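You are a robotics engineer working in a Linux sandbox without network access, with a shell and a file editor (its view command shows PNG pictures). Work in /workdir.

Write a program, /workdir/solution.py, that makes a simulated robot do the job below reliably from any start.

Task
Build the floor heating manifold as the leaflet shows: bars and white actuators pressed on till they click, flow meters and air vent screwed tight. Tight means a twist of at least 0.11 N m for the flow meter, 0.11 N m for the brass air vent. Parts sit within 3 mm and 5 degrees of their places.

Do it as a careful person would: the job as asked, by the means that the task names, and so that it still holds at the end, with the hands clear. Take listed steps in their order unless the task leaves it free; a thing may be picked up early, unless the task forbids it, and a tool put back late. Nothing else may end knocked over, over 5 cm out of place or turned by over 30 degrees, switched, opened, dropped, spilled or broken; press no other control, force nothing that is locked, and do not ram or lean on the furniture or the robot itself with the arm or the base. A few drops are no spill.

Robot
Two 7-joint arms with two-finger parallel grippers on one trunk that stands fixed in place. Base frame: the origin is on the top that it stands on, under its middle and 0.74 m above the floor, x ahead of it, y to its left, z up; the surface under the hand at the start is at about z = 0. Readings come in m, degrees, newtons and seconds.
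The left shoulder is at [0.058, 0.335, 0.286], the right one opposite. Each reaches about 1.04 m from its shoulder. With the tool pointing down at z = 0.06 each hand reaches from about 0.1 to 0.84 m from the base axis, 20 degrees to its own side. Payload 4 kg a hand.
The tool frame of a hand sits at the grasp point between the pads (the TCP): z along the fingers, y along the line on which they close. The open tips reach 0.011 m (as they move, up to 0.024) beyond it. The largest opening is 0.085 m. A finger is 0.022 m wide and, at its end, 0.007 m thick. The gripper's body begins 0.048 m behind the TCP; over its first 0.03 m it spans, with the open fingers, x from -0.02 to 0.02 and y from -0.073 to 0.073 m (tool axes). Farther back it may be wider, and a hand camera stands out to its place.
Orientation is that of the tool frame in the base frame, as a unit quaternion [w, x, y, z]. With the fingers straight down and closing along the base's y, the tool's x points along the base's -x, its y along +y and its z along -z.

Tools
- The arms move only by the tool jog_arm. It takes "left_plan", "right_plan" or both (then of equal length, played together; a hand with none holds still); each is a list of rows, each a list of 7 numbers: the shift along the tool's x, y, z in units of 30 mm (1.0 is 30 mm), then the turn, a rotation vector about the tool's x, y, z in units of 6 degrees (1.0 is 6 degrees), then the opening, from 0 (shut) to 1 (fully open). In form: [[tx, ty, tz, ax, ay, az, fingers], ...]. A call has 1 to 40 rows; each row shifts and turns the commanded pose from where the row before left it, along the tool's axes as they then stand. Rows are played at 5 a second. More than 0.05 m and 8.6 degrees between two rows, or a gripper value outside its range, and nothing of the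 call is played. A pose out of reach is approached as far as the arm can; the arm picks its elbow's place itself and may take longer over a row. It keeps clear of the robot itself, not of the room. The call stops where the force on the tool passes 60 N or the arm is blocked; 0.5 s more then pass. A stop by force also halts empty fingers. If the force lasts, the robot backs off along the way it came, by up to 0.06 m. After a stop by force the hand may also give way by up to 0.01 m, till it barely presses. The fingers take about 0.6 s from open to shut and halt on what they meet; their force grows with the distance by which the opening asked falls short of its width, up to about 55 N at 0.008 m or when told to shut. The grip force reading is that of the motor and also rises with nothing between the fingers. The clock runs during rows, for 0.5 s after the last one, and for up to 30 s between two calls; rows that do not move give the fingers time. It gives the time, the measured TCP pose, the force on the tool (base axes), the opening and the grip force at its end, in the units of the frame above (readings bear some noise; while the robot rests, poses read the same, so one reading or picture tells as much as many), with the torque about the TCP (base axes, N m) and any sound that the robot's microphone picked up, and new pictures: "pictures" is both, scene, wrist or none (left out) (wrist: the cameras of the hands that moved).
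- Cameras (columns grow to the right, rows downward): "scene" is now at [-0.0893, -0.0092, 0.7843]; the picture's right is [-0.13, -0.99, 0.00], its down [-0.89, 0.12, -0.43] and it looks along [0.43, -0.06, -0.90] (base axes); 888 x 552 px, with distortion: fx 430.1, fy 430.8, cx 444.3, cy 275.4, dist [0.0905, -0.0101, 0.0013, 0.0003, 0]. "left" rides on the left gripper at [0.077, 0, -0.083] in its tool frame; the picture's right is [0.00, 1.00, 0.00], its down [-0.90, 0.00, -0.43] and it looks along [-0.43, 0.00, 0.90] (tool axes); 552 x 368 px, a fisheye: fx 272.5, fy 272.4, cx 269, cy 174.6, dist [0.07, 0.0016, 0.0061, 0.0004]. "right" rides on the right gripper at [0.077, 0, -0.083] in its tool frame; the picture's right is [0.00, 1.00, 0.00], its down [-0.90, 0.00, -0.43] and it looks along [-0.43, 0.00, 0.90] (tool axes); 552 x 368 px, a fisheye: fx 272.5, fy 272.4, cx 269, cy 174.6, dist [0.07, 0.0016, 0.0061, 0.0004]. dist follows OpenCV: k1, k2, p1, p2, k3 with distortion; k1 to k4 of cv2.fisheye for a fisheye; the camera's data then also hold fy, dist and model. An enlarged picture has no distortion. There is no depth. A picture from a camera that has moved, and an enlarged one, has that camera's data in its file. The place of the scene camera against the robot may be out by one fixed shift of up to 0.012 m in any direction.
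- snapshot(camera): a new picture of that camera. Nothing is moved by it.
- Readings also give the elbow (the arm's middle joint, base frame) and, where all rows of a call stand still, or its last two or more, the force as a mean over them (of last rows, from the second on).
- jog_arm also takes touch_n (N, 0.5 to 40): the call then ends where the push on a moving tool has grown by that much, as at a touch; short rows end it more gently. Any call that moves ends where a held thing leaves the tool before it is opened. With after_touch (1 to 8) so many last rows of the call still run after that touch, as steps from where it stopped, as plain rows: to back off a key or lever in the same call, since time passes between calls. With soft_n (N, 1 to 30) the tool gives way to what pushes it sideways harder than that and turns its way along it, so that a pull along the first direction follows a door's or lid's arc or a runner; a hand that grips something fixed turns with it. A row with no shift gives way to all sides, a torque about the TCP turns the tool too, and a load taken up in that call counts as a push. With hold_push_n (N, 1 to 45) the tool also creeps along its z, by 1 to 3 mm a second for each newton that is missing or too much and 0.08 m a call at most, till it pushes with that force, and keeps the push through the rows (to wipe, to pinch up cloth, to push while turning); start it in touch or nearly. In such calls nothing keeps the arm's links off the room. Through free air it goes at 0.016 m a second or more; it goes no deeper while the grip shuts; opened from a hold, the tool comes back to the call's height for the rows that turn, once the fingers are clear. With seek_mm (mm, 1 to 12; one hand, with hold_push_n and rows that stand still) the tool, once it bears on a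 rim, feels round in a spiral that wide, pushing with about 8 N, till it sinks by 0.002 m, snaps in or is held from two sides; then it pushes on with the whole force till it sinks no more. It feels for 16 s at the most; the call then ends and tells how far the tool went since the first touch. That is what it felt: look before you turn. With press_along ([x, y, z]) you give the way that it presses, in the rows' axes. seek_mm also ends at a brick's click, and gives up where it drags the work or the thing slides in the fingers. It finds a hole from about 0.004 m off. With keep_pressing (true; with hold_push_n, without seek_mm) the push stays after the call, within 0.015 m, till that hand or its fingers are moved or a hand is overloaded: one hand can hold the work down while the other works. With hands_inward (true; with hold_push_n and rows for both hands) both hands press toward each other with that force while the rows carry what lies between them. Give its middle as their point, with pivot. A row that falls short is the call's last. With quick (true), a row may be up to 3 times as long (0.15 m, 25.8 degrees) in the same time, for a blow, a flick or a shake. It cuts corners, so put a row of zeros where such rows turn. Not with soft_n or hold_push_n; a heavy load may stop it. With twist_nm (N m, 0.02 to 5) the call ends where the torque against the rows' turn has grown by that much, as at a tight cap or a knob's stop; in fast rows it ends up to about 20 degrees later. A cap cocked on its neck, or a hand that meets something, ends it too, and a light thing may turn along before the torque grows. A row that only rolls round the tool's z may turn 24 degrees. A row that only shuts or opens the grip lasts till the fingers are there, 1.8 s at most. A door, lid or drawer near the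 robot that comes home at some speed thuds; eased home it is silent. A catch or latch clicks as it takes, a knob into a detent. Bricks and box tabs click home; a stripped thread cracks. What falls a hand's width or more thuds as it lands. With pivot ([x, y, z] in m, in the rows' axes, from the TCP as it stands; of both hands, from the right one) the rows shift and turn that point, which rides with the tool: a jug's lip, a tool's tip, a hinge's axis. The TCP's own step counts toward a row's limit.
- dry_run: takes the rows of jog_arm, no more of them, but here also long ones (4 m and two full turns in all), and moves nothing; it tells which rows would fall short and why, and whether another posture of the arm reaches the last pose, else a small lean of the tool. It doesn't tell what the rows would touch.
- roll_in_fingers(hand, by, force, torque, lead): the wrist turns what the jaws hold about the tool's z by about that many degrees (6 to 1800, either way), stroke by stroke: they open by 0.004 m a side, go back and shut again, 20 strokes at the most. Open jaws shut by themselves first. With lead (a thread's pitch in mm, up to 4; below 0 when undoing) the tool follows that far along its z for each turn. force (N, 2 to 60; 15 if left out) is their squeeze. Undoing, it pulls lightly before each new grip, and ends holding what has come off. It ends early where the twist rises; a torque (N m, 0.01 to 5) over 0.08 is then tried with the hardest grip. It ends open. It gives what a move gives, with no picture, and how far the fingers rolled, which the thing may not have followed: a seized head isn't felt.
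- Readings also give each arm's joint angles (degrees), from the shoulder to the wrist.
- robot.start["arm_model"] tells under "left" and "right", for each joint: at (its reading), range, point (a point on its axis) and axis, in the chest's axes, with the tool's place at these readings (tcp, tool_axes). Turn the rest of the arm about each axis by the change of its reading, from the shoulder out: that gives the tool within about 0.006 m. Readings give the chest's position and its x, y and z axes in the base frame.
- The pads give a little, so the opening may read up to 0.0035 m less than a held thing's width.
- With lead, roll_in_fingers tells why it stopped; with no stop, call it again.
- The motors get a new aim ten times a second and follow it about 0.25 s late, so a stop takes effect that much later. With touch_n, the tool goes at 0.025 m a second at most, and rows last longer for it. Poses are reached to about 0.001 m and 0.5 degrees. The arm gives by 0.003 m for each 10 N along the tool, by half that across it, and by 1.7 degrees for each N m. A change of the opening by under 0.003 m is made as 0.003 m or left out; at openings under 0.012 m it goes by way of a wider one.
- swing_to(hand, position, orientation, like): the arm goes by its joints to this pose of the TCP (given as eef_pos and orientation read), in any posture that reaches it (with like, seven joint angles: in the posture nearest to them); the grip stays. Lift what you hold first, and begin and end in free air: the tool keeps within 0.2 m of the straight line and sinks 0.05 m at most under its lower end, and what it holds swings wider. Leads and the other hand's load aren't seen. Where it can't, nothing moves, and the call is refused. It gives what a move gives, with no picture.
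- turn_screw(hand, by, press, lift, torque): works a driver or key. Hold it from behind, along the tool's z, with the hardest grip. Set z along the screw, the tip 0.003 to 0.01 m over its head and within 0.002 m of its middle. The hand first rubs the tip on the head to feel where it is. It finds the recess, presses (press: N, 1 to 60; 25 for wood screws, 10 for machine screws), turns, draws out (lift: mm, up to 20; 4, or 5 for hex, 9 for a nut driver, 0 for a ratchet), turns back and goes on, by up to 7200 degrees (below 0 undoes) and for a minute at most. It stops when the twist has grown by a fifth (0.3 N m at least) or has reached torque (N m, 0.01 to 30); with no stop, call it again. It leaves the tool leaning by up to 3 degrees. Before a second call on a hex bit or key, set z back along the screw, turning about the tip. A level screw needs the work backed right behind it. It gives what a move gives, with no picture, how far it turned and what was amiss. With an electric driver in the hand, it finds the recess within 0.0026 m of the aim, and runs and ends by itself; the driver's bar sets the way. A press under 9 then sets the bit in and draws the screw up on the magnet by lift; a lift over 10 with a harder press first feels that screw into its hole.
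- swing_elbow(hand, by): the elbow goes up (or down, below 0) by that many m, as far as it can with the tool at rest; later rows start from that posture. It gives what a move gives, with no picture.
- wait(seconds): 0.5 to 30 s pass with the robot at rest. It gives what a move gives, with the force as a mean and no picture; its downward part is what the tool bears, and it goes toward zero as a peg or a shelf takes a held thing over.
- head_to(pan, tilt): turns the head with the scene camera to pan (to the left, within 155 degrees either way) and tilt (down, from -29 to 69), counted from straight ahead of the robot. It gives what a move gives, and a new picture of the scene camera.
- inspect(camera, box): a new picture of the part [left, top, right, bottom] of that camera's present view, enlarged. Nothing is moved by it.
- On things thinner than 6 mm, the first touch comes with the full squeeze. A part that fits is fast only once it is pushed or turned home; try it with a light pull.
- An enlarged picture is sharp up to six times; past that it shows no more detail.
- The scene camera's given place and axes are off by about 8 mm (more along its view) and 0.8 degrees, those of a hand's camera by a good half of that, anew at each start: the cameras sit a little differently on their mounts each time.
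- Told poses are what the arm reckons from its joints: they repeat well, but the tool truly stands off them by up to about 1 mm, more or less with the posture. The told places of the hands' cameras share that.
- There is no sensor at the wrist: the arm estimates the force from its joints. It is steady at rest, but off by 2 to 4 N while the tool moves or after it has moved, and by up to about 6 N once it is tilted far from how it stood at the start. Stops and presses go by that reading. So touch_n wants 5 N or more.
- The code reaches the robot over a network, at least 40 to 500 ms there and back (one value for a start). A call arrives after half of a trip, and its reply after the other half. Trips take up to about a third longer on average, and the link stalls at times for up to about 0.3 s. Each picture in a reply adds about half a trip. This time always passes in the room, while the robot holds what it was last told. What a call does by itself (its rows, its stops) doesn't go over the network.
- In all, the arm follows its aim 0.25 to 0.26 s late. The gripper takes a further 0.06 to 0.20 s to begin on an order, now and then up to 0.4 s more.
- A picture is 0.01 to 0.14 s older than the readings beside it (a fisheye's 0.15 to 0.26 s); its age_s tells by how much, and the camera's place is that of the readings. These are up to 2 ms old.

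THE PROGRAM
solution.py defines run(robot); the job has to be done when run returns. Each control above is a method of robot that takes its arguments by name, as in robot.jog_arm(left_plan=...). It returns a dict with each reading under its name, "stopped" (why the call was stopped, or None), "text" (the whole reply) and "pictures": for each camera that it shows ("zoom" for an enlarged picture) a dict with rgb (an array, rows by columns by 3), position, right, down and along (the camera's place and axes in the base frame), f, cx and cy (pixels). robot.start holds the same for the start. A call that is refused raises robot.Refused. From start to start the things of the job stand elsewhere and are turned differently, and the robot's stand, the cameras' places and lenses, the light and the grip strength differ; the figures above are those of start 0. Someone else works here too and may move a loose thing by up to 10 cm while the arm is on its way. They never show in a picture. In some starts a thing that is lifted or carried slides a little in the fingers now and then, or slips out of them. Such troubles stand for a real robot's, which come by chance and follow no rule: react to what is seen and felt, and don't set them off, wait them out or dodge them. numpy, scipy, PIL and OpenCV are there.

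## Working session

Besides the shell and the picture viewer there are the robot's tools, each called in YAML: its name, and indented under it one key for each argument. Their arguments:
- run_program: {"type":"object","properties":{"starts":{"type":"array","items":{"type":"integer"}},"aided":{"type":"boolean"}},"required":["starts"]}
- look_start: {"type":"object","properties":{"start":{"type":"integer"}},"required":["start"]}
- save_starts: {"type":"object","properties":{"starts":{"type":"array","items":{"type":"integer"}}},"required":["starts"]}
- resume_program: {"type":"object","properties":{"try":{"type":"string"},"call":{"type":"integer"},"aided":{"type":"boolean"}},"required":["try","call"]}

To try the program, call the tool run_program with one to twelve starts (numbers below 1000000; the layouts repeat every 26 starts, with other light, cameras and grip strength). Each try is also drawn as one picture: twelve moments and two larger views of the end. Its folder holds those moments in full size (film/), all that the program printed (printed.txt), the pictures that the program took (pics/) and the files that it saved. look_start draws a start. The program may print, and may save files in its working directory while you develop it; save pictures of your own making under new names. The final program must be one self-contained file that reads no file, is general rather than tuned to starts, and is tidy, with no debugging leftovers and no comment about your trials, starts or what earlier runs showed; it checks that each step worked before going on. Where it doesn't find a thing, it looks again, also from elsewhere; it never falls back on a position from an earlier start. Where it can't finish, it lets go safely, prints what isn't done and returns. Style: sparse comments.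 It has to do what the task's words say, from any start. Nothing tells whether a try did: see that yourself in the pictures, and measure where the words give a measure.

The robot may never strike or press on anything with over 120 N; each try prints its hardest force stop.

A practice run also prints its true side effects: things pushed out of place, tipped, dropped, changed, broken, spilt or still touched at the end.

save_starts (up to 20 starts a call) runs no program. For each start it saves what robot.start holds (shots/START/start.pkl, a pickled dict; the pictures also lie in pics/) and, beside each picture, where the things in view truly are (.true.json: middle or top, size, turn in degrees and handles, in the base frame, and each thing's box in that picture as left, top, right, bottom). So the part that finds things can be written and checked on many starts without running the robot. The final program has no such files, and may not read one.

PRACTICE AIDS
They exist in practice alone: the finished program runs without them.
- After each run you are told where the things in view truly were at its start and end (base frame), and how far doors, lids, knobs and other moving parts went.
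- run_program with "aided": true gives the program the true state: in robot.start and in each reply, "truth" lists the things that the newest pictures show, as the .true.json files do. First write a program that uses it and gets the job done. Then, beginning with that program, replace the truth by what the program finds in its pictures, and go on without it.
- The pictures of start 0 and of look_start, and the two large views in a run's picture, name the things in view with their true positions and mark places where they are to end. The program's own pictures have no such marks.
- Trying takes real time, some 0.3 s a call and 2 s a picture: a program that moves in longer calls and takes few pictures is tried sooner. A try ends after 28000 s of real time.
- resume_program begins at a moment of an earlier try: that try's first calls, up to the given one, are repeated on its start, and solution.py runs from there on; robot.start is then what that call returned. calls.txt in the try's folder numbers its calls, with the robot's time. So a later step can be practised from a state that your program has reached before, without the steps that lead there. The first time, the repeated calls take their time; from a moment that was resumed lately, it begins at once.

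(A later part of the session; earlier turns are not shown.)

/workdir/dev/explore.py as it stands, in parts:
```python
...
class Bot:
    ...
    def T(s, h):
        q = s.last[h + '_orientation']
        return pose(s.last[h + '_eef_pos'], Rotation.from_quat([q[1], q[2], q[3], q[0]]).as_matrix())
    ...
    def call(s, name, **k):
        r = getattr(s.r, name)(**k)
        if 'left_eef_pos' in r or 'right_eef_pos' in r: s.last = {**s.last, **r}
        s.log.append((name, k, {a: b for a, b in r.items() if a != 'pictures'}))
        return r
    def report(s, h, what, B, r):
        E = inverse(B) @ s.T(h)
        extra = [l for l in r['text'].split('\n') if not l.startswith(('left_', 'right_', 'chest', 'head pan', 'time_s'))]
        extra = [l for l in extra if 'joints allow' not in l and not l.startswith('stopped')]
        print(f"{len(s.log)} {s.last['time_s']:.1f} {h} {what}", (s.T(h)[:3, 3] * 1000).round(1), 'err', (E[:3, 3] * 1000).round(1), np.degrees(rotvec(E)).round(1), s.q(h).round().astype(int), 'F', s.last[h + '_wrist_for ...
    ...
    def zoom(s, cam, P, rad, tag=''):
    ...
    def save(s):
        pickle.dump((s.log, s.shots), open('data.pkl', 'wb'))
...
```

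```bash
cd /workdir; cat dev/dims.py dev/dims2.py dev/dims4.py; cat tmp/sm.py tmp/pr.sh tmp/mont.py; bash tmp/pr.sh runs/009_start0 | cut -c1-420
```

```text
import sys,pickle
sys.path.insert(0,'/workdir/dev')
from p1_geom import *
from scipy.ndimage import map_coordinates
np.set_printoptions(suppress=True,precision=2,linewidth=160)
def camT(s):
    R=np.column_stack([s['right'],s['down'],s['along']]);U,_,V=np.linalg.svd(R);return pose(s['position'],U@V)
def proj(s,C,X):
    c=apply(inverse(C),X);return c[:,:2]/c[:,2:]*s['f']+[s['cx'],s['cy']]
def rays(s,C,uv):
    return unit(np.column_stack([(uv-[s['cx'],s['cy']])/s['f'],np.ones(len(uv))])@C[:3,:3].T)
def measure(s,C,solids,T,step,rng,skip=()):
    eye=C[:3,3];P,D=outline(solids,apply(inverse(T),eye),step);X=apply(T,P);D=D@T[:3,:3].T
    uv=proj(s,C,X);t=unit(proj(s,C,X+D*1e-4)-uv);n=np.column_stack([-t[:,1],t[:,0]])
    d,_=cast([(solids,T)],eye,unit(X-eye));ok=d>np.linalg.norm(X-eye,axis=1)-0.0012
    a=cast([(solids,T)],eye,rays(s,C,uv+0.7*n))[1];b=cast([(solids,T)],eye,rays(s,C,uv-0.7*n))[1]
    H,W=s['rgb'].shape[:2]
    ok&=(a!=b)&(uv>5).all(1)&(uv<[W-5,H-5]).all(1)&(X[:,2]>0.0015)
    for k in skip: ok&=(a!=k)&(b!=k)
    i=np.flatnonzero(ok);o=np.arange(-rng,rng+.01,0.25)
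    if 'g' not in s: s['g']=cv2.GaussianBlur(s['rgb'].astype(np.float32),(0,0),0.7)
    def samp(off):
        acc=0
        for w in (-1.5,0,1.5):
            q=(uv[i,None]+(o+off)[None,:,None]*n[i,None]+w*t[i,None]).astype(np.float32)
            acc=acc+cv2.remap(s['g'],q[...,0],q[...,1],cv2.INTER_LINEAR)
        return acc/3
    g=np.linalg.norm(samp(.6)-samp(-.6),axis=2)
    k=(g*np.exp(-(o/rng)**2)).argmax(1)
    for _ in range(3):
        r=np.arange(len(k));k=k+(g[r,np.minimum(k+1,len(o)-1)]>g[r,k])-(g[r,np.maximum(k-1,0)]>g[r,k])*(g[r,np.minimum(k+1,len(o)-1)]<=g[r,k])
    good=(g[np.arange(len(k)),k]>7)&(k>0)&(k<len(o)-1)
    return i[good],n[i][good],(uv[i]+o[k][:,None]*n[i])[good],len(P)
def fit(shots,model,dims,free,T0,cams,posefree,camfree,step,rngs,skip=(),sig=3):
    dims=dict(dims);cams={k:v.copy() for k,v in cams.items()};T=T0.copy()
    cn=sorted({s['cam'] for s in shots}) if camfree else []
    for rng in rngs:
        M=[measure(s,camT(s)@cams[s['cam']],model(dims),T,step,rng,skip) for s in shots]
        def unpack(x):
            d=dict(dims)
            for k,v in zip(free,x): d[k]+=v
            v=np.zeros(6);v[posefree]=x[len(free):len(free)+len(posefree)]*1e-3
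            v[3:]*=10
            c=dict(cams);b=len(free)+len(posefree)
            for j,k in enumerate(cn): c[k]=cams[k]@twist(x[b+6*j:b+6*j+6]*1e-3*np.array([1,1,1,10,10,10]))
            return d,pose(T[:3,3]+v[:3],rotation(v[3:])@T[:3,:3]),c
        def res(x):
            d,Tn,c=unpack(x);so=model(d);out=[]
            for s,(i,n,m,N) in zip(shots,M):
                C=camT(s)@c[s['cam']];P,_=outline(so,apply(inverse(Tn),C[:3,3]),step)
                if len(P)!=N: return None
                out.append(((proj(s,C,apply(Tn,P[i]))-m)*n).sum(1))
            return np.concatenate(out)
        N=len(free)+len(posefree)+6*len(cn);r=res(np.zeros(N));J=[]
        for e in np.eye(N):
            a=res(e*1e-3);J.append((a-r)/1e-3 if a is not None else (r-res(-e*1e-3))/1e-3)
        J=np.array(J).T;x=np.zeros(N)
        for _ in range(8):
            w=1/(1+((r+J@x)/max(.4,rng/5))**2);x=-np.linalg.solve(J.T@(w[:,None]*J)+np.eye(N)*sig,J.T@(w*r))
        dims,T,cams=unpack(x)
    print('n',len(r),'med',np.median(abs(r)),{k:round(float(dims[k]),2) for k in free});print(' pose',T[:3,3]*1000,np.degrees(rotvec(T)))
    for k in cn: print(' ',k,cams[k][:3,3]*1000,np.degrees(rotvec(cams[k])))
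    print(' per view',[round(float(np.median(abs(((proj(s,camT(s)@cams[s['cam']],apply(T,outline(model(dims),apply(inverse(T),(camT(s)@cams[s['cam']])[:3,3]),step)[0][i]))-m)*n).sum(1)))),2) for s,(i,n,m,N) in zip(shots,[measure(s,camT(s)@cams[s['cam']],model(dims),T,step,3,skip) for s in shots])])
    return dims,T,cams
def draw(shots,solids,T,cams,out,step=0.002,cols=2,sc=1.5):
    ims=[]
    for s in shots:
        C=camT(s)@cams[s['cam']];i,n,m,N=measure(s,C,solids,T,step,2)
        P,_=outline(solids,apply(inverse(T),C[:3,3]),step);X=apply(T,P);uv=proj(s,C,X)
        d,_=cast([(solids,T)],C[:3,3],unit(X-C[:3,3]));ok=d>np.linalg.norm(X-C[:3,3],axis=1)-0.0008
        im=cv2.resize(s['rgb'][:,:,::-1],None,fx=sc,fy=sc,interpolation=cv2.INTER_CUBIC)
        for p in uv[ok]: cv2.circle(im,tuple(np.round((p+.5)*sc-.5).astype(int)),0,(0,255,0),-1)
        ims.append(im)
    while len(ims)%cols: ims.append(ims[0]*0)
    cv2.imwrite(out,np.vstack([np.hstack(ims[k:k+cols]) for k in range(0,len(ims),cols)]))
def board(d):
    S=[Box(WOOD,(d['x0'],d['x1']),(d['y0'],d['y1']),(0,d['h']))]
    for sy in (-1,1):
        y=sy*d['sy']
        S.append(Box(STEEL,(-d['sl'],d['sl']),(y-d['sw'],y+d['sw']),(d['h'],d['sh'])))
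        for sx,c in ((1,RED),(-1,BLUE)):
            x=sx*d['rx'];yy=(y-d['ct'],y+d['ct'])
            S+=[Box(c,(x-d['cw'],x+d['cw']),yy,(d['sh'],d['seat'])),Box(c,(x-d['cw'],x-d['ci']),yy,(d['seat'],d['top'])),Box(c,(x+d['ci'],x+d['cw']),yy,(d['seat'],d['top']))]
            S.append(Round(STEEL,d['scr'],(d['h'],d['h']+d['sch']),(sx*d['scx'],sy*d['scy'],0)))
    for sx in (-1,1):
        for y in (-d['p'],0,d['p']):
            S+=[Round(BRASS,d['ro'],(d['h'],d['oh']),(sx*d['rx'],y,0)),Round(HOLE,d['ri'],(d['oh'],d['oh']+.05),(sx*d['rx'],y,0))]
    return S
if __name__=='__main__':
    log,shots=pickle.load(open('runs/005_start0/data.pkl','rb'))
    d=dict(x0=-93,x1=93,y0=-149,y1=143,h=12,sy=79,sl=87,sw=8,sh=14,rx=47,ct=6,cw=21,ci=16,seat=34,top=53,scr=3.5,sch=.5,scx=81,scy=135,p=50,ro=14,ri=10.4,oh=28)
    cams={'left':np.eye(4),'right':np.eye(4)}
    T=pose([.291,-.077,0]);S=shots[:8]
    d,T,cams=fit(S,board,d,[],T,cams,[0,1,5],True,0.004,[12,10,8,6,4,3])
    d,T,cams=fit(S,board,d,list(d),T,cams,[0,1,5],True,0.004,[5,4,4,3,3,2,2,2])
    pickle.dump((d,T,cams),open('tmp/cal005.pkl','wb'))
    draw([shots[2],shots[5]],board(d),T,cams,'tmp/m.png')
from dims import *
log,shots=pickle.load(open('runs/005_start0/data.pkl','rb'))
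d,T,cams=pickle.load(open('tmp/cal005.pkl','rb'))
for k in d: d[k]*=50/49.45
d['p']=50;d['sch']=.4;d['h']=12;d['sh']=15
S=shots[:8]
for i,s in enumerate(S): s['cam']=f'v{i}';cams[f'v{i}']=cams['right'].copy()
d,T,cams=fit(S,board,d,[],T,cams,[],True,0.004,[4,3,2],sig=.3)
d,T,cams=fit(S,board,d,[k for k in d if k not in('p','sch')],T,cams,[],True,0.004,[3,3,2,2,2,2,2,2],sig=.1)
pickle.dump((d,T,cams),open('tmp/cal005b.pkl','wb'))
from scipy.optimize import least_squares
true=[camT(s)@cams[s['cam']] for s in S]
def f(x):
    B=pose(T[:3,3])@twist(x[:6])@pose(-T[:3,3]);X=twist(x[6:]);o=[]
    for s,C in zip(S,true):
        told=camT(s)@X;E=inverse(told)@B@C;P=apply(inverse(told),s['P'])
        o+=[told[:3,:3]@(apply(E,P)-P)*1000,np.degrees(told[:3,:3]@rotvec(E))*2]
    return np.concatenate(o)
r=least_squares(f,np.zeros(12));print(r.x[:3]*1e3,np.degrees(r.x[3:6]),r.x[6:9]*1e3,np.degrees(r.x[9:]));print(r.fun.reshape(-1,6)/[1,1,1,2,2,2])
from dims import *
from dims3 import bar
log,shots=pickle.load(open('runs/006_start0/data.pkl','rb'))
X=twist(np.r_[np.array([3.87,-0.86,-4.89])*1e-3,np.radians([0.43,-0.26,-0.12])])
ims=[]
for s in shots[10:12]:
    C=camT(s)@X;T=s['tools']['left']
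    y,z=np.meshgrid(np.arange(-90,90,.4),np.arange(-130,40,.4))
    uv=proj(s,C,apply(T,np.column_stack([y.ravel()*0+11,y.ravel(),z.ravel()])*1e-3)).reshape(*y.shape,2).astype(np.float32)
    im=cv2.remap(s['rgb'],uv[...,0],uv[...,1],cv2.INTER_CUBIC)[:,:,::-1];im=(255*(im/255.)**.6).astype(np.uint8)
    for a in range(-80,90,20): cv2.line(im,(int((a+90)/.4),0),(int((a+90)/.4),999),(0,0,255) if a==0 else (0,200,0),1)
    for a in range(-120,40,20): cv2.line(im,(0,int((a+130)/.4)),(999,int((a+130)/.4)),(0,0,255) if a==0 else (0,200,0),1)
    ims.append(im)
d=dict(x0=-95,x1=95,y0=-150,y1=150,h=12,sy=79,sl=88,sw=7,sh=15,rx=47,ct=7.3,cw=20.3,ci=16,seat=32,top=54,scr=3.1,sch=.4,scx=83.5,scy=139,p=50,ro=14,ri=11.25,oh=30)
cams={'left':np.eye(4)}
d,T,cams=fit(shots[:3],board,d,[],pose([.2947,-.077,0],turn(EZ,-.3)),cams,[0,1,5],True,0.004,[12,10,8,6,4,3,2])
def meter(d):
    return [Round(BRASS,d['r0'],(0,d['z1'])),Round(RED,d['r1'],(d['z1'],d['z2'])),Round(RED,(d['r1'],d['r2']),(d['z2'],d['z3'])),Round(GLASS,d['r3'],(d['z3'],d['z4']))]
def vent(d):
    return [Round(BRASS,d['r0'],(0,d['z1'])),Round(BRASS,(d['r0'],d['r1']),(d['z1'],d['z2'])),Round(BRASS,d['r1'],(d['z2'],d['z3'])),Round(BRASS,d['r2'],(d['z3'],d['z4'])),Round(BLACK,d['r3'],(d['z4'],d['z5']))]
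d=dict(r=3,w=15,h=15,x0=-89,x1=119,sr=10.5,sl=29,tr=8,tl=22,tr4=8,tl4=22,x4=100,v0=-129,vr=12,nr=12.5,hx=-109,hw=5.5,hl=19,hz0=21,hz1=30.5)
R=turn(EZ,-116)@turn(EX,80);T=pose([.415,.292,.018],R)@pose([.005,0,-.001]);S=shots[5:7];m=lambda d:bar(d,True)
d,T,cams=fit(S,m,d,[],T,cams,[0,1,2,3,4,5],False,0.003,[8,6,4,3])
d,T,cams=fit(S,m,d,['tr','tl','tr4','tl4','x4','x1','x0'],T,cams,[0,1,2,3,4,5],False,0.002,[5,5,4,4,3,3,2],sig=1)
print(np.degrees(np.arccos(T[2,2])))
d=dict(r0=11,r1=12.5,r2=10.5,r3=8,z1=10,z2=22,z3=25,z4=58);S=shots[8:10]
z=turn(EZ,-105)@turn(EY,98)@EZ;T=pose([.168,-.018,.012],frame(z,EZ))@pose([0,0,-.029])
d,T,cams=fit(S,meter,d,[],T,cams,[0,1,2,5],False,0.0015,[22,15,10,8,6,4,3])
d,T,cams=fit(S,meter,d,list(d),T,cams,[0,1,2,3,4,5],False,0.0015,[10,8,6,5,4,4,3,3,2],sig=2);print(np.degrees(np.arccos(T[2,2])))
draw(S[:1],meter(d),T,cams,'tmp/a.png',.001,1,.77)
d=dict(r0=10,r1=14.5,r2=15.5,r3=4.5,z1=11,z2=14,z3=42,z4=47,z5=55);S=shots[7:8]
z=turn(EZ,167)@turn(EY,88)@EZ;T=pose([.245,.156,.0155],frame(-z,EZ))@pose([0,0,-.0275])
if (camT(S[0])[:3,:3].T@T[:3,2])[0]*0==0: pass
d,T,cams=fit(S,vent,d,[],T,cams,[0,1,5],False,0.0015,[22,15,10,8,6,4,3])
d,T,cams=fit(S,vent,d,list(d),T,cams,[0,1,5],False,0.0015,[14,10,8,6,5,4,4,3,3,2],sig=2)
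draw(S[:1],vent(d),T,cams,'tmp/b.png',.001,1,.77)
cv2.imwrite('tmp/m.png',np.hstack(ims+[cv2.imread('tmp/a.png')[:425],cv2.imread('tmp/b.png')[:425]]))
import pickle,cv2,numpy as np,sys
log,shots=pickle.load(open(sys.argv[1]+'/data.pkl','rb'))
if len(sys.argv)<3: print([(i,s['tag'],s['cam']) for i,s in enumerate(shots)]);sys.exit()
cols=int(sys.argv[2]);ix=[int(a) for a in sys.argv[3:]]
M=np.zeros((552*((len(ix)+cols-1)//cols),552*cols,3),np.uint8)
for k,i in enumerate(ix):
    im=shots[i]['rgb'][:,:,::-1];w=im.shape[1];im=im[:,(w-552)//2:(w+552)//2]; M[k//cols*552:k//cols*552+im.shape[0],k%cols*552:k%cols*552+im.shape[1]]=im
cv2.imwrite('tmp/m.png',M)
sed -E "s/(left|right) joints allow[^]]*\]//g; s/'size': [^]]*\], //g; s/, 'foot_top_z': [^]]*\]//g; s/manifold//g; s/'name': //g; s/stopped in row (.*)stopped in row.*/stopped in row \1/" $1/printed.txt
import sys,cv2,numpy as np
out=sys.argv[1]; cols=int(sys.argv[2]); fs=sys.argv[3:]
ims=[cv2.imread(f) for f in fs]
h=max(i.shape[0] for i in ims); w=max(i.shape[1] for i in ims)
rows=(len(ims)+cols-1)//cols
M=np.zeros((rows*h,cols*w,3),np.uint8)
for k,i in enumerate(ims):
    M[k//cols*h:k//cols*h+i.shape[0],k%cols*w:k%cols*w+i.shape[1]]=i
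    cv2.putText(M,fs[k][-32:],(k%cols*w+3,k//cols*h+12),0,0.4,(0,0,255),1)
cv2.imwrite(out,M)
[[-1.     0.001 -0.002 -0.015]
 [ 0.001  1.    -0.01  -0.001]
 [ 0.002 -0.01  -1.     0.007]
 [ 0.     0.     0.     1.   ]]
1 121.6 right go [314.1  -6.1 236. ] err [ 0.5  0.5 -1.2] [0. 0. 0.] [  21   10   -2  130  -69   43 -148] F [0.6, -1.3, -3.1] M [-0.16, 0.32, 0.18] w 0.0301 55.1 
refused it found no way there; nothing moved [  20.7   10.5   -2.3  130.   -68.8   43.3 -148.5] [ 44.  23.   0. 111.  -0.  47.  46.]
3 134.5 right swing dq 0.2 [341.9 -60.8 148.8] err [-0.1  0.1  0.2] [0.  0.2 0.2] [ 43  22   0 111   0  46  46] F [0.3, 0.2, -3.7] M [-0.01, 0.05, 0.18] w 0.0301 55.0 
4 135.5 right go [341.6 -60.7  93.9] err [-0.  -0.2  0.1] [ 0.2 -0.2 -0.4] [ 43  29   0 114   0  37  46] F [0.2, -1.2, -3.7] M [0.11, 0.12, 0.16] w 0.0301 55.1 
   truth [([0.341, -0.071, 0.088], -90.0, 0)] [ 0.3418 -0.0607  0.059 ]
6 138.1 right go [342.1 -60.4  60. ] err [ 0.3  0.3 -4. ] [ 0.2 -0.1 -0. ] [ 43  33  -1 116   0  31  46] F [4.1, 1.8, -4.0] M [-0.18, 0.74, 0.39] w 0.0301 54.8 stopped in row 8 (right hand): the force on the tool changed by as much as was asked
7 155.1 right seek [342.  -60.3  59.5] err [ 0.4  0.2 -0.5] [0.  0.2 0.6] [ 42  33  -2 116   2  31  44] F [1.5, 1.3, 5.7] M [0.19, 0.02, 1.3] w 0.0301 54.5  the right tool went since the first touch: [-0.0001, 0.0001, -0.0004]
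8 156.9 right fingers [342.  -60.3  59.6] err [ 0.  -0.  -0.1] [-0.  -0.2 -0. ] [ 42  33  -2 116   2  31  44] F [0.4, -1.6, 1.1] M [0.14, 0.15, 0.24] w 0.0504 0.1 
9 158.4 right go [339.8 -63.1 176.6] err [-2.4 -1.9  2.4] [-0.1  0.1  1.4] [ 41  20  -4 109   2  51  43] F [1.8, -0.6, -0.8] M [-0.08, 0.17, 0.07] w 0.0504 0.0 
   truth [([0.342, -0.071, 0.053], -90.0, 0)] [ 0.3418 -0.0607  0.059 ]
11 161.5 right swing dq 7.4 [ 329.8 -360.5  280.1] err [-0.2  0.5 -0.1] [0.1 0.2 0.1] [  1  -3   8 115   0  68   6] F [-1.3, 0.0, -0.1] M [-0.04, 0.05, 0.22] w 0.0504 0.1 
12 162.5 left fingers [330.2 300.4 279.6] err [-0.  -0.1  0. ] [0. 0. 0.] [ 13  -3   6 115   0  68  -6] F [0.0, -2.3, 0.2] M [0.29, -0.03, -0.07] w 0.0452 0.0 
13 170.6 left swing dq 0.9 [172.1  -3.9 148.2] err [-0.3  0.3 -0.1] [0.3 0.1 0.1] [  75   23    1  112    4   53 -152] F [-0.5, -0.8, 1.5] M [0.2, -0.02, -0.05] w 0.0452 0.0 
14 171.8 left go [170.7  -7.6  67.7] err [ 0.9 -0.1  0.2] [-0.2  0.1  0.1] [  77   32    2  116    5   38 -154] F [-1.5, -1.2, 0.3] M [0.26, -0.11, 0.05] w 0.0452 0.1 
15 174.0 left go [173.1  -4.7  32.1] err [-0.3  1.5 -4.1] [-0.7 -0.2 -0.1] [  77   36    3  118    5   31 -154] F [0.7, -1.3, 10.4] M [0.1, -0.35, 0.14] w 0.0461 2.0 
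16 175.2 left fingers [171.7  -3.7  29.1] err [ 0.2 -1.6  3. ] [ 0.6 -0.1  0.2] [  76   37    2  118    5   31 -154] F [0.0, 0.1, 5.3] M [0.31, 0.1, 0.0] w 0.0248 55.0 
17 177.8 left go [171.7  -4.4 178.9] err [-0.7  0.2  0.1] [-0.1  0.1 -0.2] [  75   20    1  109    4   58 -152] F [-0.3, -2.8, -1.3] M [0.4, -0.01, 0.02] w 0.0248 54.6 
19 183.9 left swing dq 0.5 [330.    1.5 217.8] err [0.5 0.  0.4] [-0.1 -0.2  0. ] [ 22  15   0 130 -74  43 -52] F [1.3, -2.3, 0.5] M [0.22, 0.26, -0.01] w 0.0248 54.3 
20 184.9 right fingers [ 330.1 -360.1  279.9] err [-0.  -0.1  0. ] [0. 0. 0.] [  1  -3   7 115   0  68   6] F [-1.4, 0.1, -0.2] M [-0.05, 0.05, 0.22] w 0.0403 0.0 
21 189.2 right swing dq 1.9 [329.8 -92.8 292.4] err [0.3 0.2 0. ] [-0.2  0.3 -0.2] [  6   3   2 125 -53  62 -63] F [1.2, -0.7, 1.5] M [-0.34, 0.16, 0.17] w 0.0403 0.1 
23 190.3 right go [330.1 -56.6 257.9] err [-0.9 -0.1  0. ] [ 0.  -0.3  0.1] [ 10   8  -2 128 -61  53 -58] F [1.3, -2.0, 3.2] M [-0.28, 0.03, 0.35] w 0.0403 0.0 
24 192.1 right go [329.9 -36.  235.4] err [0.4 0.1 0.5] [ 0.  -0.3  0.1] [ 12  12  -4 130 -66  47 -54] F [0.6, 1.4, 0.7] M [-0.4, 0.13, 0.2] w 0.0403 0.1 
25 193.3 right fingers [330.  -36.2 235.3] err [ 0.2 -0.1 -0.1] [-0.   0.5  0.1] [ 12  11  -4 130 -66  47 -56] F [0.8, 1.4, 0.0] M [-0.16, 0.18, 0.44] w 0.016 55.2 
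   truth [([0.33, -0.022, 0.22], 84.0, 44)] [ 0.33   -0.0198  0.2198]
27 194.6 left fingers [329.9   1.1 218.7] err [ 0.1 -0.   0.1] [0. 0. 0.] [ 22  15   0 130 -73  44 -52] F [1.6, -2.5, 0.8] M [0.23, 0.33, -0.22] w 0.0452 0.0 
28 196.0 left go [330.4  58.4 274.8] err [ 0.7  0.4 -0.2] [-0.1  0.1 -0. ] [ 16   6   6 127 -58  56 -62] F [0.8, -0.9, 1.2] M [0.21, 0.22, -0.11] w 0.0452 0.1 
31 200.0 left swing dq 6.9 [330.2 299.6 280.1] err [ 0.2  0.4 -0.1] [ 0.1  0.1 -0. ] [ 13  -3   6 115   0  68  -7] F [-0.4, -2.4, 0.9] M [0.43, -0.01, -0.05] w 0.0452 0.2 
32 207.4 right swing dq 2.5 [341.8 -26.6 196.5] err [ 0.1 -0.1  0.5] [-0.  -0.2 -0. ] [ 45  21  -2 102   1  57  42] F [1.1, -1.0, -1.4] M [-0.05, 0.19, 0.02] w 0.016 55.4 
33 208.6 right go [342.  -27.2 135.2] err [-0.5  0.1 -0.2] [0.1 0.2 0.1] [ 45  26  -3 108   2  46  42] F [1.8, -0.8, 1.2] M [0.15, 0.37, 0.21] w 0.016 54.5 
   truth [([0.342, -0.026, 0.114], -95.0, 1)] [ 0.3419 -0.0267  0.094 ]
35 210.2 right go [341.9 -25.9 123.7] err [ 0.8  0.  -9.7] [0.1 0.2 0.1] [ 45  28  -3 108   2  44  41] F [2.1, 0.4, 1.2] M [-0.06, 0.36, 0.26] w 0.016 55.0 stopped in row 5 (right hand): the force on the tool changed by as much as was asked
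   truth [([0.342, -0.025, 0.103], -94.0, 0)] [ 0.3419 -0.0267  0.094 ]
37 219.3 right seek [340.9 -25.1 124.2] err [ 1.6 -1.  -7.2] [-0.5 -0.2 -0. ] [ 45  28  -3 108   3  44  40] F [5.1, -2.2, 3.5] M [0.22, 0.89, 0.17] w 0.016 54.5 stopped in row 3 (right hand): it sank and bears again, or is held from two sides the right tool went since the first touch: [-0.0012, 0.001, 0.0004]
   truth [([0.341, -0.024, 0.103], -94.0, 1)] [ 0.3419 -0.0267  0.094 ]
39 270.1 right roll [341.1 -25.5 120.3] err [ 1.2 -0.8 -3.3] [   0.9   -1.4 -179.4] [  74   31   37  110  -24   47 -115] F [1.1, 1.4, 1.4] M [-0.42, 0.22, 0.07] w 0.0239 0.1  fingers rolled: 720.0 strokes: 5
   truth [([0.342, -0.025, 0.099], -96.0, 0)] [ 0.3419 -0.0267  0.094 ]
41 324.6 right roll [341.8 -25.4 118.6] err [ 1.3 -0.1 -1.6] [ -1.    0.4 114.9] [ 64  29  22 109 -14  44 -59] F [-1.0, -1.1, 0.0] M [0.07, -0.02, 0.12] w 0.0245 0.1 the twist at the wrist rose to the torque asked for fingers rolled: 530.0 strokes: 5
   truth [([0.342, -0.025, 0.096], 89.0, 0)] [ 0.3419 -0.0267  0.094 ]
43 325.7 right fingers [341.8 -25.4 118.6] err [0. 0. 0.] [0. 0. 0.] [ 64  29  22 109 -14  44 -59] F [-1.1, -1.0, -0.1] M [0.06, -0.04, 0.12] w 0.0373 0.1 
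44 326.9 right go [342.  -25.5 199.3] err [ 0.2  0.  -0.7] [0.  0.1 0.1] [ 66  22  24 103  -9  58 -63] F [-0.8, 0.4, 0.9] M [-0.02, 0.01, 0.11] w 0.0373 0.0 
   truth [([0.342, -0.025, 0.096], 89.0, 0)] [ 0.3419 -0.0267  0.094 ]
46 331.3 right swing dq 0.5 [ 330.5 -360.1  280.1] err [ 0.5  0.1 -0.1] [0.  0.1 0.1] [ -6  -3   1 115   0  68   6] F [2.6, -0.1, 1.4] M [0.06, 0.64, 0.08] w 0.0373 0.1 
47 332.3 left fingers [330.1 299.5 280. ] err [-0.1 -0.  -0. ] [0. 0. 0.] [ 13  -3   6 115   0  68  -7] F [-0.7, -2.5, 0.5] M [0.44, -0.06, -0.02] w 0.0511 0.0 
48 340.8 left swing dq 0.2 [230.5 158.7 146.6] err [-0.2 -0.6 -0.1] [ 0.1  0.1 -0. ] [ 46   6   0 137   2  36 146] F [-1.3, -1.3, 0.5] M [0.3, -0.03, 0.04] w 0.0511 0.0 
49 341.9 left go [229.7 160.4  66. ] err [-0.4  0.8  0.5] [-0.1 -0.2 -0.1] [ 47  21   1 144   5  13 142] F [-1.7, -1.4, 0.2] M [0.25, -0.17, 0.05] w 0.0511 0.1 
50 346.7 left go [230.5 159.7  26.9] err [ 0.   0.3 -0.4] [-0.1  0.3 -0. ] [ 16  38 -41 145  82  25  61] F [-0.9, -1.9, -1.2] M [0.34, -0.05, 0.07] w 0.0511 0.1 
51 347.9 left fingers [230.1 159.2  26.8] err [ 0.3 -0.6  0.1] [ 0.1 -0.4 -0. ] [ 17  38 -41 145  84  25  59] F [0.4, -2.5, -1.2] M [0.28, -0.08, 0.04] w 0.0288 54.6 
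52 350.5 left go [230.  160.1 177.2] err [ 0.3  0.9 -0.4] [ 0.   0.1 -0. ] [-27  21 -90 132  30  51 111] F [-2.8, -2.0, -1.5] M [0.37, -0.33, 0.02] w 0.0288 54.2 
refused it found no way there; nothing moved [-27.3  21.3 -89.9 131.9  30.1  50.7 110.7] [ -7.  19. -36. 128. -66.  32. -59.]
55 362.9 left swing dq 1.8 [330.5  -0.5 217.4] err [0.3 0.5 0. ] [ 0.1 -0.2  0. ] [ -6  19 -35 128 -67  32 -58] F [0.7, -0.8, -0.3] M [0.08, 0.2, -0.13] w 0.0288 55.6 
56 363.9 right fingers [ 330.1 -360.   279.9] err [-0.5 -0.1  0.1] [0. 0. 0.] [ -6  -3   1 115   0  68   6] F [2.3, -0.1, 1.3] M [0.16, 0.46, 0.15] w 0.0461 0.0 
57 368.4 right swing dq 4.5 [330.2 -93.9 293.3] err [ 0.4 -0.2 -0.4] [ 0.1 -0.  -0.1] [ -1   3  -4 125 -53  62 -63] F [0.3, 0.4, -0.4] M [-0.13, 0.06, 0.08] w 0.0464 0.1 
59 369.5 right go [329.7 -57.6 257.5] err [0.1 0.3 0.6] [-0.3 -0.1  0.1] [  8   8  -4 128 -60  53 -59] F [-0.4, -1.3, 2.3] M [-0.31, 0.09, 0.14] w 0.0461 0.1 
60 371.3 right go [329.5 -36.5 236.5] err [0.  0.5 0.4] [ 0.1 -0.1 -0.2] [ 10  11  -6 130 -65  47 -55] F [0.4, -2.1, 0.3] M [-0.1, 0.14, 0.19] w 0.0461 0.0 
61 373.1 right fingers [330.  -36.8 236.8] err [ 0.  -0.5 -0.4] [0.1 0.1 0. ] [ 10  11  -6 130 -65  47 -55] F [1.1, -2.1, 1.0] M [-0.19, 0.18, 0.13] w 0.0308 54.8 
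   truth [([0.33, -0.02, 0.219], 89.0, 45)] [ 0.33   -0.0198  0.2198]
63 374.3 left fingers [330.2  -0.6 217.4] err [0. 0. 0.] [0. 0. 0.] [ -6  19 -35 128 -67  32 -58] F [0.7, -0.9, 0.8] M [0.12, 0.23, -0.07] w 0.0511 0.1 
64 375.7 left go [329.9  56.3 274.4] err [-0.4 -0.6 -0.5] [-0.2 -0.  -0. ] [-15   8 -29 126 -56  51 -65] F [-0.9, 0.0, 1.2] M [-0.04, 0.07, 0.06] w 0.0511 0.2 
67 379.8 left swing dq 3.4 [330.4 300.3 280.4] err [ 0.4 -0.3 -0.4] [-0.2  0.  -0.1] [  3  -3  -3 114   0  68  -6] F [-1.3, -2.5, -0.5] M [0.26, -0.22, 0.16] w 0.0511 0.0 
68 388.0 right swing dq 4.3 [ 341.3 -176.6  197.7] err [ 0.1 -0.1  0.3] [0.  0.  0.3] [ 25  10  -4 118   1  52  60] F [0.3, 2.3, 0.8] M [-0.43, 0.24, 0.11] w 0.0308 54.9 
69 389.2 right go [ 341.2 -176.6  135.5] err [ 0.1 -0.2  0.5] [-0.2  0.  -0.4] [ 27  17  -2 124   1  39  61] F [0.6, 1.4, 0.7] M [-0.23, 0.2, 0.11] w 0.0308 54.7 
   truth [([0.341, -0.176, 0.111], -91.0, 0)] [ 0.3414 -0.1767  0.094 ]
71 390.9 right go [ 341.8 -177.5  125.8] err [ -0.8   0.5 -10.8] [ 0.3 -0.  -0.2] [ 27  18  -2 124   1  38  61] F [0.1, 2.6, 1.3] M [-0.42, 0.31, 0.24] w 0.0308 54.4 stopped in row 5 (right hand): the force on the tool changed by as much as was asked
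   truth [([0.342, -0.177, 0.101], -90.0, 0)] [ 0.3414 -0.1767  0.094 ]
73 408.2 right seek [ 342.  -179.6  124.6] err [-2.9  0.7 -6.6] [ 0.   1.1 -0. ] [ 24  18  -3 125   0  36  63] F [1.8, 5.3, 5.9] M [-0.23, 0.45, 0.06] w 0.0308 54.6  the right tool went since the first touch: [0.0001, -0.0019, -0.0009]
   truth [([0.342, -0.178, 0.1], -90.0, 1)] [ 0.3414 -0.1767  0.094 ]
75 460.7 right roll [ 341.6 -178.3  121.8] err [-1.6  0.3 -3.8] [  -1.5   -1.  -179.4] [ 66  23  49 127 -28  40 -87] F [1.7, 0.9, 0.0] M [-0.11, 0.34, 0.21] w 0.0452 0.2  fingers rolled: 720.0 strokes: 5
   truth [([0.342, -0.177, 0.098], -92.0, 0)] [ 0.3414 -0.1767  0.094 ]
77 519.5 right roll [ 341.6 -177.6  119.2] err [-0.9  0.3 -1.2] [  0.5   1.4 111.1] [ 54  20  33 127 -19  36 -28] F [1.7, 0.0, 1.1] M [-0.06, 0.26, 0.03] w 0.0452 0.0 the twist at the wrist rose to the torque asked for fingers rolled: 519.0 strokes: 6
   truth [([0.342, -0.177, 0.095], 95.0, 0)] [ 0.3414 -0.1767  0.094 ]
79 520.9 right fingers [ 341.6 -177.6  119.1] err [-0.   0.   0.1] [0. 0. 0.] [ 54  20  33 127 -19  36 -28] F [1.8, 0.0, 1.3] M [-0.05, 0.27, 0.03] w 0.0419 0.0 
80 522.1 right go [ 341.6 -178.4  199.6] err [ 0.3  0.7 -0.5] [ 0.  -0.  -0.1] [ 60  10  37 120  -8  52 -39] F [0.5, 0.7, -0.8] M [-0.25, 0.12, 0.09] w 0.0419 0.1 
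   truth [([0.342, -0.177, 0.095], 95.0, 0)] [ 0.3414 -0.1767  0.094 ]
82 526.0 right swing dq 3.8 [ 329.8 -360.   279.8] err [-0.2  0.   0.2] [ 0.1 -0.   0.3] [ -3  -3   4 115   0  68   6] F [1.3, 0.9, -0.9] M [-0.1, 0.43, 0.11] w 0.0419 0.0 
83 527.0 right fingers [ 329.9 -360.   279.8] err [ 0.1 -0.   0. ] [-0.1 -0.1 -0.3] [ -3  -3   4 115   0  68   6] F [1.7, 0.9, -0.7] M [-0.12, 0.48, 0.14] w 0.0599 0.2 
84 529.2 right swing dq 1.2 [ 332.8 -431.   151.5] err [-0.2  0.   0.5] [-0.1 -0.1  0.3] [-19  12   1 127   0  41  25] F [-1.3, -1.1, 1.8] M [0.16, 0.1, 0.14] w 0.0599 0.0 
85 530.4 right go [ 333.4 -431.1   71.9] err [0.4 0.2 0.1] [-0.1 -0.1 -0.2] [-20  24   1 133  -1  23  26] F [0.6, 0.2, 0.5] M [-0.24, 0.25, 0.13] w 0.0599 0.0 
86 532.6 right go [ 333.3 -430.6   32.3] err [ 0.4 -0.3 -0.3] [ 0.3  0.1 -0.2] [-21  31   0 135  -1  14  27] F [0.8, 1.6, 1.3] M [-0.22, 0.22, 0.25] w 0.0599 0.2 
87 534.3 right fingers [ 333.  -430.4   32.5] err [-0.3 -0.2 -0.2] [0. 0. 0.] [-21  31   0 135  -1  14  27] F [0.3, 1.8, 1.6] M [-0.23, 0.19, 0.24] w 0.04 54.4 
88 536.9 right go [ 332.3 -429.7  182.6] err [-0.6 -0.8 -0.1] [0. 0. 0.] [-20   8   0 124   0  48  26] F [0.5, -0.6, 1.3] M [0.06, 0.29, 0.13] w 0.04 54.7 
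90 543.9 right swing dq 2.8 [330.    2.  218.4] err [-0.4  0.   0.4] [-0.  -0.  -0.3] [ 20  15  -3 129 -73  42 -52] F [2.1, 0.2, -1.1] M [0.05, 0.41, 0.28] w 0.04 54.7 
91 545.2 left fingers [330.3 300.1 280.2] err [ 0.1  0.  -0. ] [0. 0. 0.] [  3  -3  -3 114   0  68  -6] F [-1.3, -2.8, -0.5] M [0.3, -0.21, 0.14] w 0.0553 0.1 
92 548.9 left swing dq 2.1 [329.6  93.8 293.4] err [ 0.3 -0.4 -0.4] [-0.1  0.2  0.3] [  2   3  -2 125 -53  62 -63] F [-0.6, -1.3, 1.5] M [0.24, 0.14, 0.03] w 0.0553 0.0 
94 550.0 left go [329.6  57.5 258.3] err [-0.6 -0.4  0.1] [ 0.2 -0.3 -0.3] [  6   8  -6 128 -60  53 -59] F [1.0, -1.5, 1.2] M [0.28, 0.3, -0.1] w 0.0553 0.0 
95 551.8 left go [330.1  36.3 236.4] err [-0.1  0.1  0.6] [-0.3  0.2  0. ] [  9  11  -8 130 -65  46 -56] F [-0.1, -0.6, 1.4] M [0.09, 0.13, 0.03] w 0.0553 0.1 
96 553.5 left fingers [329.9  36.7 236.1] err [ 0.5 -0.2 -0.1] [ 0.1  0.  -0.1] [  8  11  -8 130 -65  46 -56] F [-0.9, 0.2, 2.1] M [0.03, 0.07, -0.01] w 0.04 54.7 
   truth [([0.33, 0.02, 0.218], -90.0, 45)] [0.33   0.0198 0.2198]
98 554.8 right fingers [330.3   1.8 218.3] err [-0.   0.1 -0. ] [0. 0. 0.] [ 20  15  -3 129 -73  42 -52] F [1.6, 0.2, -0.2] M [-0.02, 0.38, 0.18] w 0.0599 0.0 
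99 556.4 right go [329.6 -56.1 275.2] err [ 0.6  0.6 -1.2] [ 0.1  0.1 -0. ] [ 14   6   3 126 -58  55 -62] F [1.2, 0.4, 0.3] M [-0.22, 0.41, 0.14] w 0.0599 0.2 
102 561.0 right swing dq 10.3 [ 329.8 -360.6  279.7] err [-0.2  0.6  0.3] [0.  0.  0.1] [  4  -3  10 115   1  68   6] F [1.5, 0.0, -0.2] M [0.03, 0.39, 0.08] w 0.0599 0.2 
103 567.6 left swing dq 1.4 [247.9 -74.7 198.3] err [-0.2  0.1 -0.3] [-0.1  0.2  0.1] [64 25 -1 96  0 59 25] F [0.6, -2.0, -0.4] M [0.51, 0.17, 0.04] w 0.04 54.5 
104 568.8 left go [248.4 -74.8 135.7] err [-0.1 -0.4  0.3] [-0.  -0.5 -0. ] [ 64  30  -2 101   1  50  24] F [-2.2, -2.4, 0.7] M [0.47, -0.18, -0.01] w 0.04 54.9 
   truth [([0.248, -0.075, 0.111], 90.0, 1)] [ 0.248  -0.0749  0.094 ]
106 570.8 left go [248.  -75.1 117.8] err [ 0.2 -0.  -2.8] [-0.1 -0.1  0.1] [ 64  32  -2 102   1  46  24] F [-2.4, -1.8, 1.4] M [0.4, -0.28, 0.06] w 0.04 54.4 stopped in row 5 (left hand): the force on the tool changed by as much as was asked
   truth [([0.248, -0.076, 0.094], 90.0, 1)] [ 0.248  -0.0749  0.094 ]
108 579.3 left seek [248.  -73.7 116. ] err [-1.2  0.   2. ] [-0.6  2.5  0.5] [ 61  31  -4 105   0  43  26] F [-0.9, -1.4, 1.0] M [0.33, -0.04, 0.04] w 0.04 54.7 stopped in row 3 (left hand): it sank and bears again, or is held from two sides the left tool went since the first touch: [-0.0001, 0.0014, -0.0016] heard: snap
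   truth [([0.248, -0.075, 0.092], 89.0, 0)] [ 0.248  -0.0749  0.094 ]
110 580.6 left fingers [248.1 -73.7 115.9] err [-0.  -0.1  0.1] [0. 0. 0.] [ 61  31  -4 105   0  43  26] F [-0.7, -1.7, 0.7] M [0.34, -0.06, 0.05] w 0.0524 0.2 
111 581.8 left go [248.1 -73.8 196.6] err [ 0.1  0.  -0.7] [ 0.2 -0.   0. ] [60 24 -5 98  0 56 26] F [-0.3, -1.5, -1.3] M [0.21, -0.08, -0.02] w 0.0524 0.1 
   truth [([0.248, -0.075, 0.092], 89.0, 0)] [ 0.248  -0.0749  0.094 ]
113 585.2 left swing dq 6.3 [329.9 300.6 279.7] err [-0.1 -0.6  0.3] [-0.2  0.2 -0.3] [ 12  -3   6 115   0  68  -6] F [-0.6, -2.2, -0.7] M [0.3, -0.08, -0.02] w 0.0524 0.0 
```

View /workdir/start0/pics/000_scene.png

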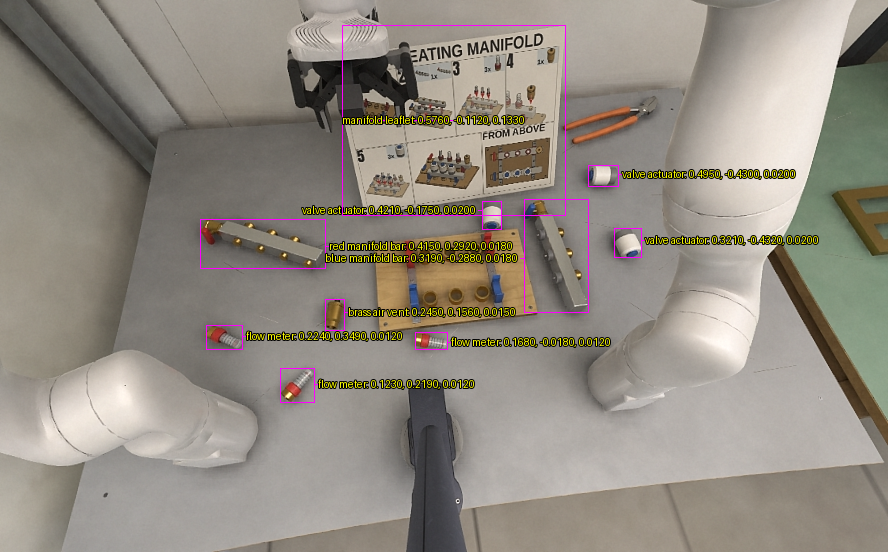

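```bash
cd /workdir; python3 tmp/sm.py runs/009_start0; python3 tmp/sm.py runs/007_start0; cat runs/009_start0/calls.txt | head -60 | cut -c1-150
```

```text
[(0, 'red', 'scene'), (1, 'red', 'scene'), (2, 'heldA', 'left'), (3, 'preB', 'right'), (4, 'meter', 'scene'), (5, 'heldB', 'right'), (6, 'byA', 'left'), (7, 'meter', 'scene'), (8, 'meter', 'scene'), (9, 'meter', 'scene'), (10, 'meter', 'scene'), (11, 'meter', 'scene'), (12, 'meter', 'scene'), (13, 'heldA', 'left'), (14, 'preB', 'right'), (15, 'vent', 'scene'), (16, 'heldB', 'right'), (17, 'byA', 'left'), (18, 'vent', 'scene'), (19, 'vent', 'scene'), (20, 'vent', 'scene'), (21, 'vent', 'scene'), (22, 'vent', 'scene'), (23, 'vent', 'scene'), (24, 'heldA', 'right'), (25, 'preB', 'left'), (26, 'actu', 'scene'), (27, 'heldB', 'left'), (28, 'byA', 'right'), (29, 'actu', 'scene'), (30, 'actu', 'scene'), (31, 'actu', 'scene'), (32, 'actu', 'scene')]
[(0, 'heldA', 'right'), (1, 'preB', 'left'), (2, 'both', 'scene'), (3, 'above', 'scene'), (4, 'in', 'scene'), (5, 'in', 'scene'), (6, 'heldA', 'left'), (7, 'preB', 'right'), (8, 'both', 'scene'), (9, 'above', 'scene'), (10, 'in', 'scene'), (11, 'in', 'scene')]
1 7.7 s swing_to
2 14.8 s swing_to
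3 16.0 s jog_arm
4 18.1 s swing_to
5 19.5 s jog_arm
6 21.6 s jog_arm
7 22.8 s jog_arm
8 25.0 s jog_arm
9 25.1 s inspect
10 29.1 s swing_to
11 30.3 s jog_arm
12 38.0 s swing_to
13 38.1 s inspect
14 39.2 s jog_arm
15 41.5 s jog_arm
16 42.7 s jog_arm
17 42.8 s inspect
18 44.0 s jog_arm
19 45.4 s jog_arm
20 49.4 s swing_to
21 61.7 s swing_to
22 62.7 s jog_arm
23 62.7 s inspect
24 65.3 s jog_arm
25 73.1 s jog_arm
26 73.1 s inspect
27 75.0 s jog_arm
28 76.5 s jog_arm
29 76.6 s inspect
30 80.0 s swing_to
31 80.8 s jog_arm
32 86.9 s swing_to
33 88.1 s jog_arm
34 90.3 s jog_arm
35 92.0 s jog_arm
36 94.2 s jog_arm
37 94.3 s inspect
38 100.2 s swing_to
39 101.2 s jog_arm
40 109.5 s swing_to
41 109.6 s inspect
42 110.8 s jog_arm
43 113.0 s jog_arm
44 114.2 s jog_arm
45 114.3 s inspect
46 115.3 s jog_arm
47 116.7 s jog_arm
48 120.7 s swing_to
49 121.6 s jog_arm
50 128.8 s swing_to
51 134.5 s swing_to
52 135.5 s jog_arm
53 135.6 s inspect
54 138.1 s jog_arm
55 155.1 s jog_arm
56 156.9 s jog_arm
57 158.4 s jog_arm
58 158.5 s inspect
59 161.5 s swing_to
60 162.5 s jog_arm
```

```bash
cd /workdir; python3 tmp/sm.py runs/009_start0 4 2 3 5 6 13 14 16 17 24 25 27 28; python3 -c "
import cv2;a=cv2.imread('tmp/m.png');cv2.imwrite('tmp/m.png',cv2.resize(a,None,fx=.7,fy=.7,interpolation=cv2.INTER_AREA))"
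```

```text
(no output)
```

View /workdir/tmp/m.png

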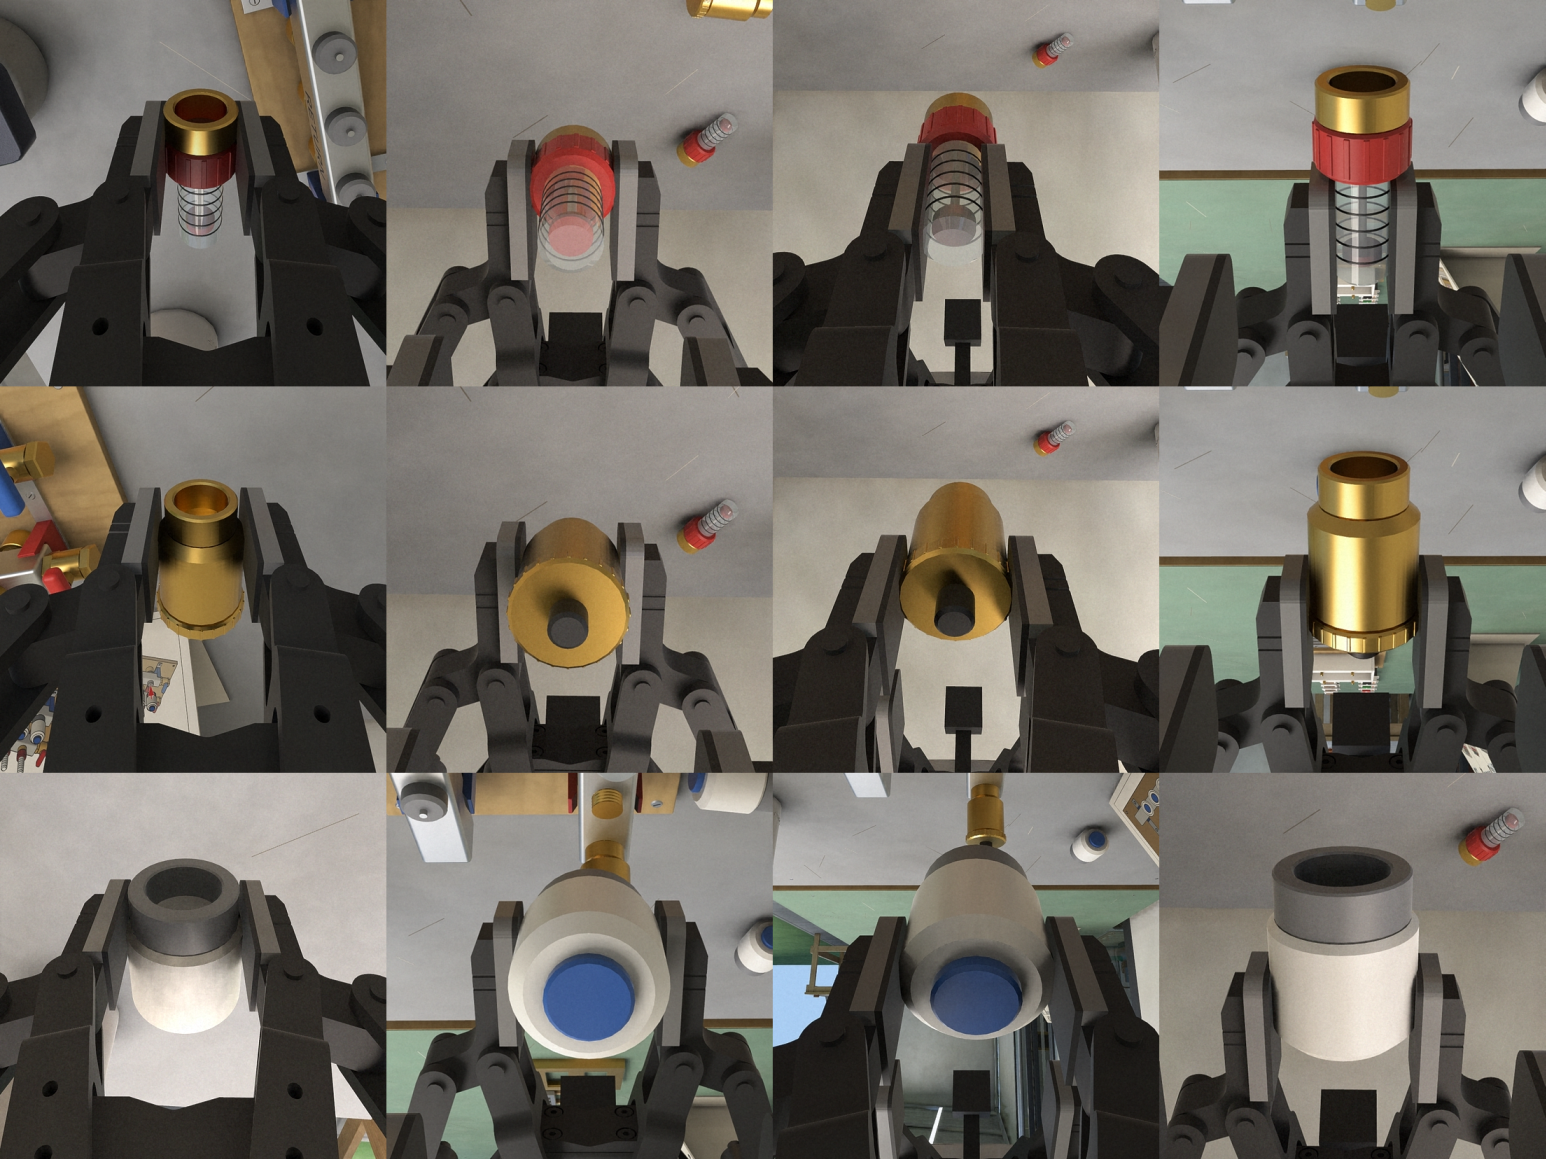

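```bash
cd /workdir; cat > dev/exp3.py <<'E'
def tell(b,name,P,rad=.05):
    b.zoom('scene',P,rad,name); print('   truth',[(t['centre'],t['yaw'],t['tilt']) for t in b.shots[-1]['truth'] if name in t['name'] and np.linalg.norm(np.array(t['centre'])-P)<.08],np.round(P,4))
def run(robot):
    b=Bot(robot)
    try:
        B='right';G=b.T(B)
        for f,n in ((15,10),(30,10),(45,10),(45,10)):
            r=b.call('jog_arm',**{B+'_plan':[[0,0,0,0,0,0,0]]*n},hold_push_n=f);b.report(B,'push',G,r)
            tell(b,'red',G[:3,3],.12)
        print(r['text'])
    finally:
        b.save()
E
cat dev/p1_geom.py dev/p2_arm.py dev/explore.py dev/exp3.py > solution.py
```

```text
(no output)
```

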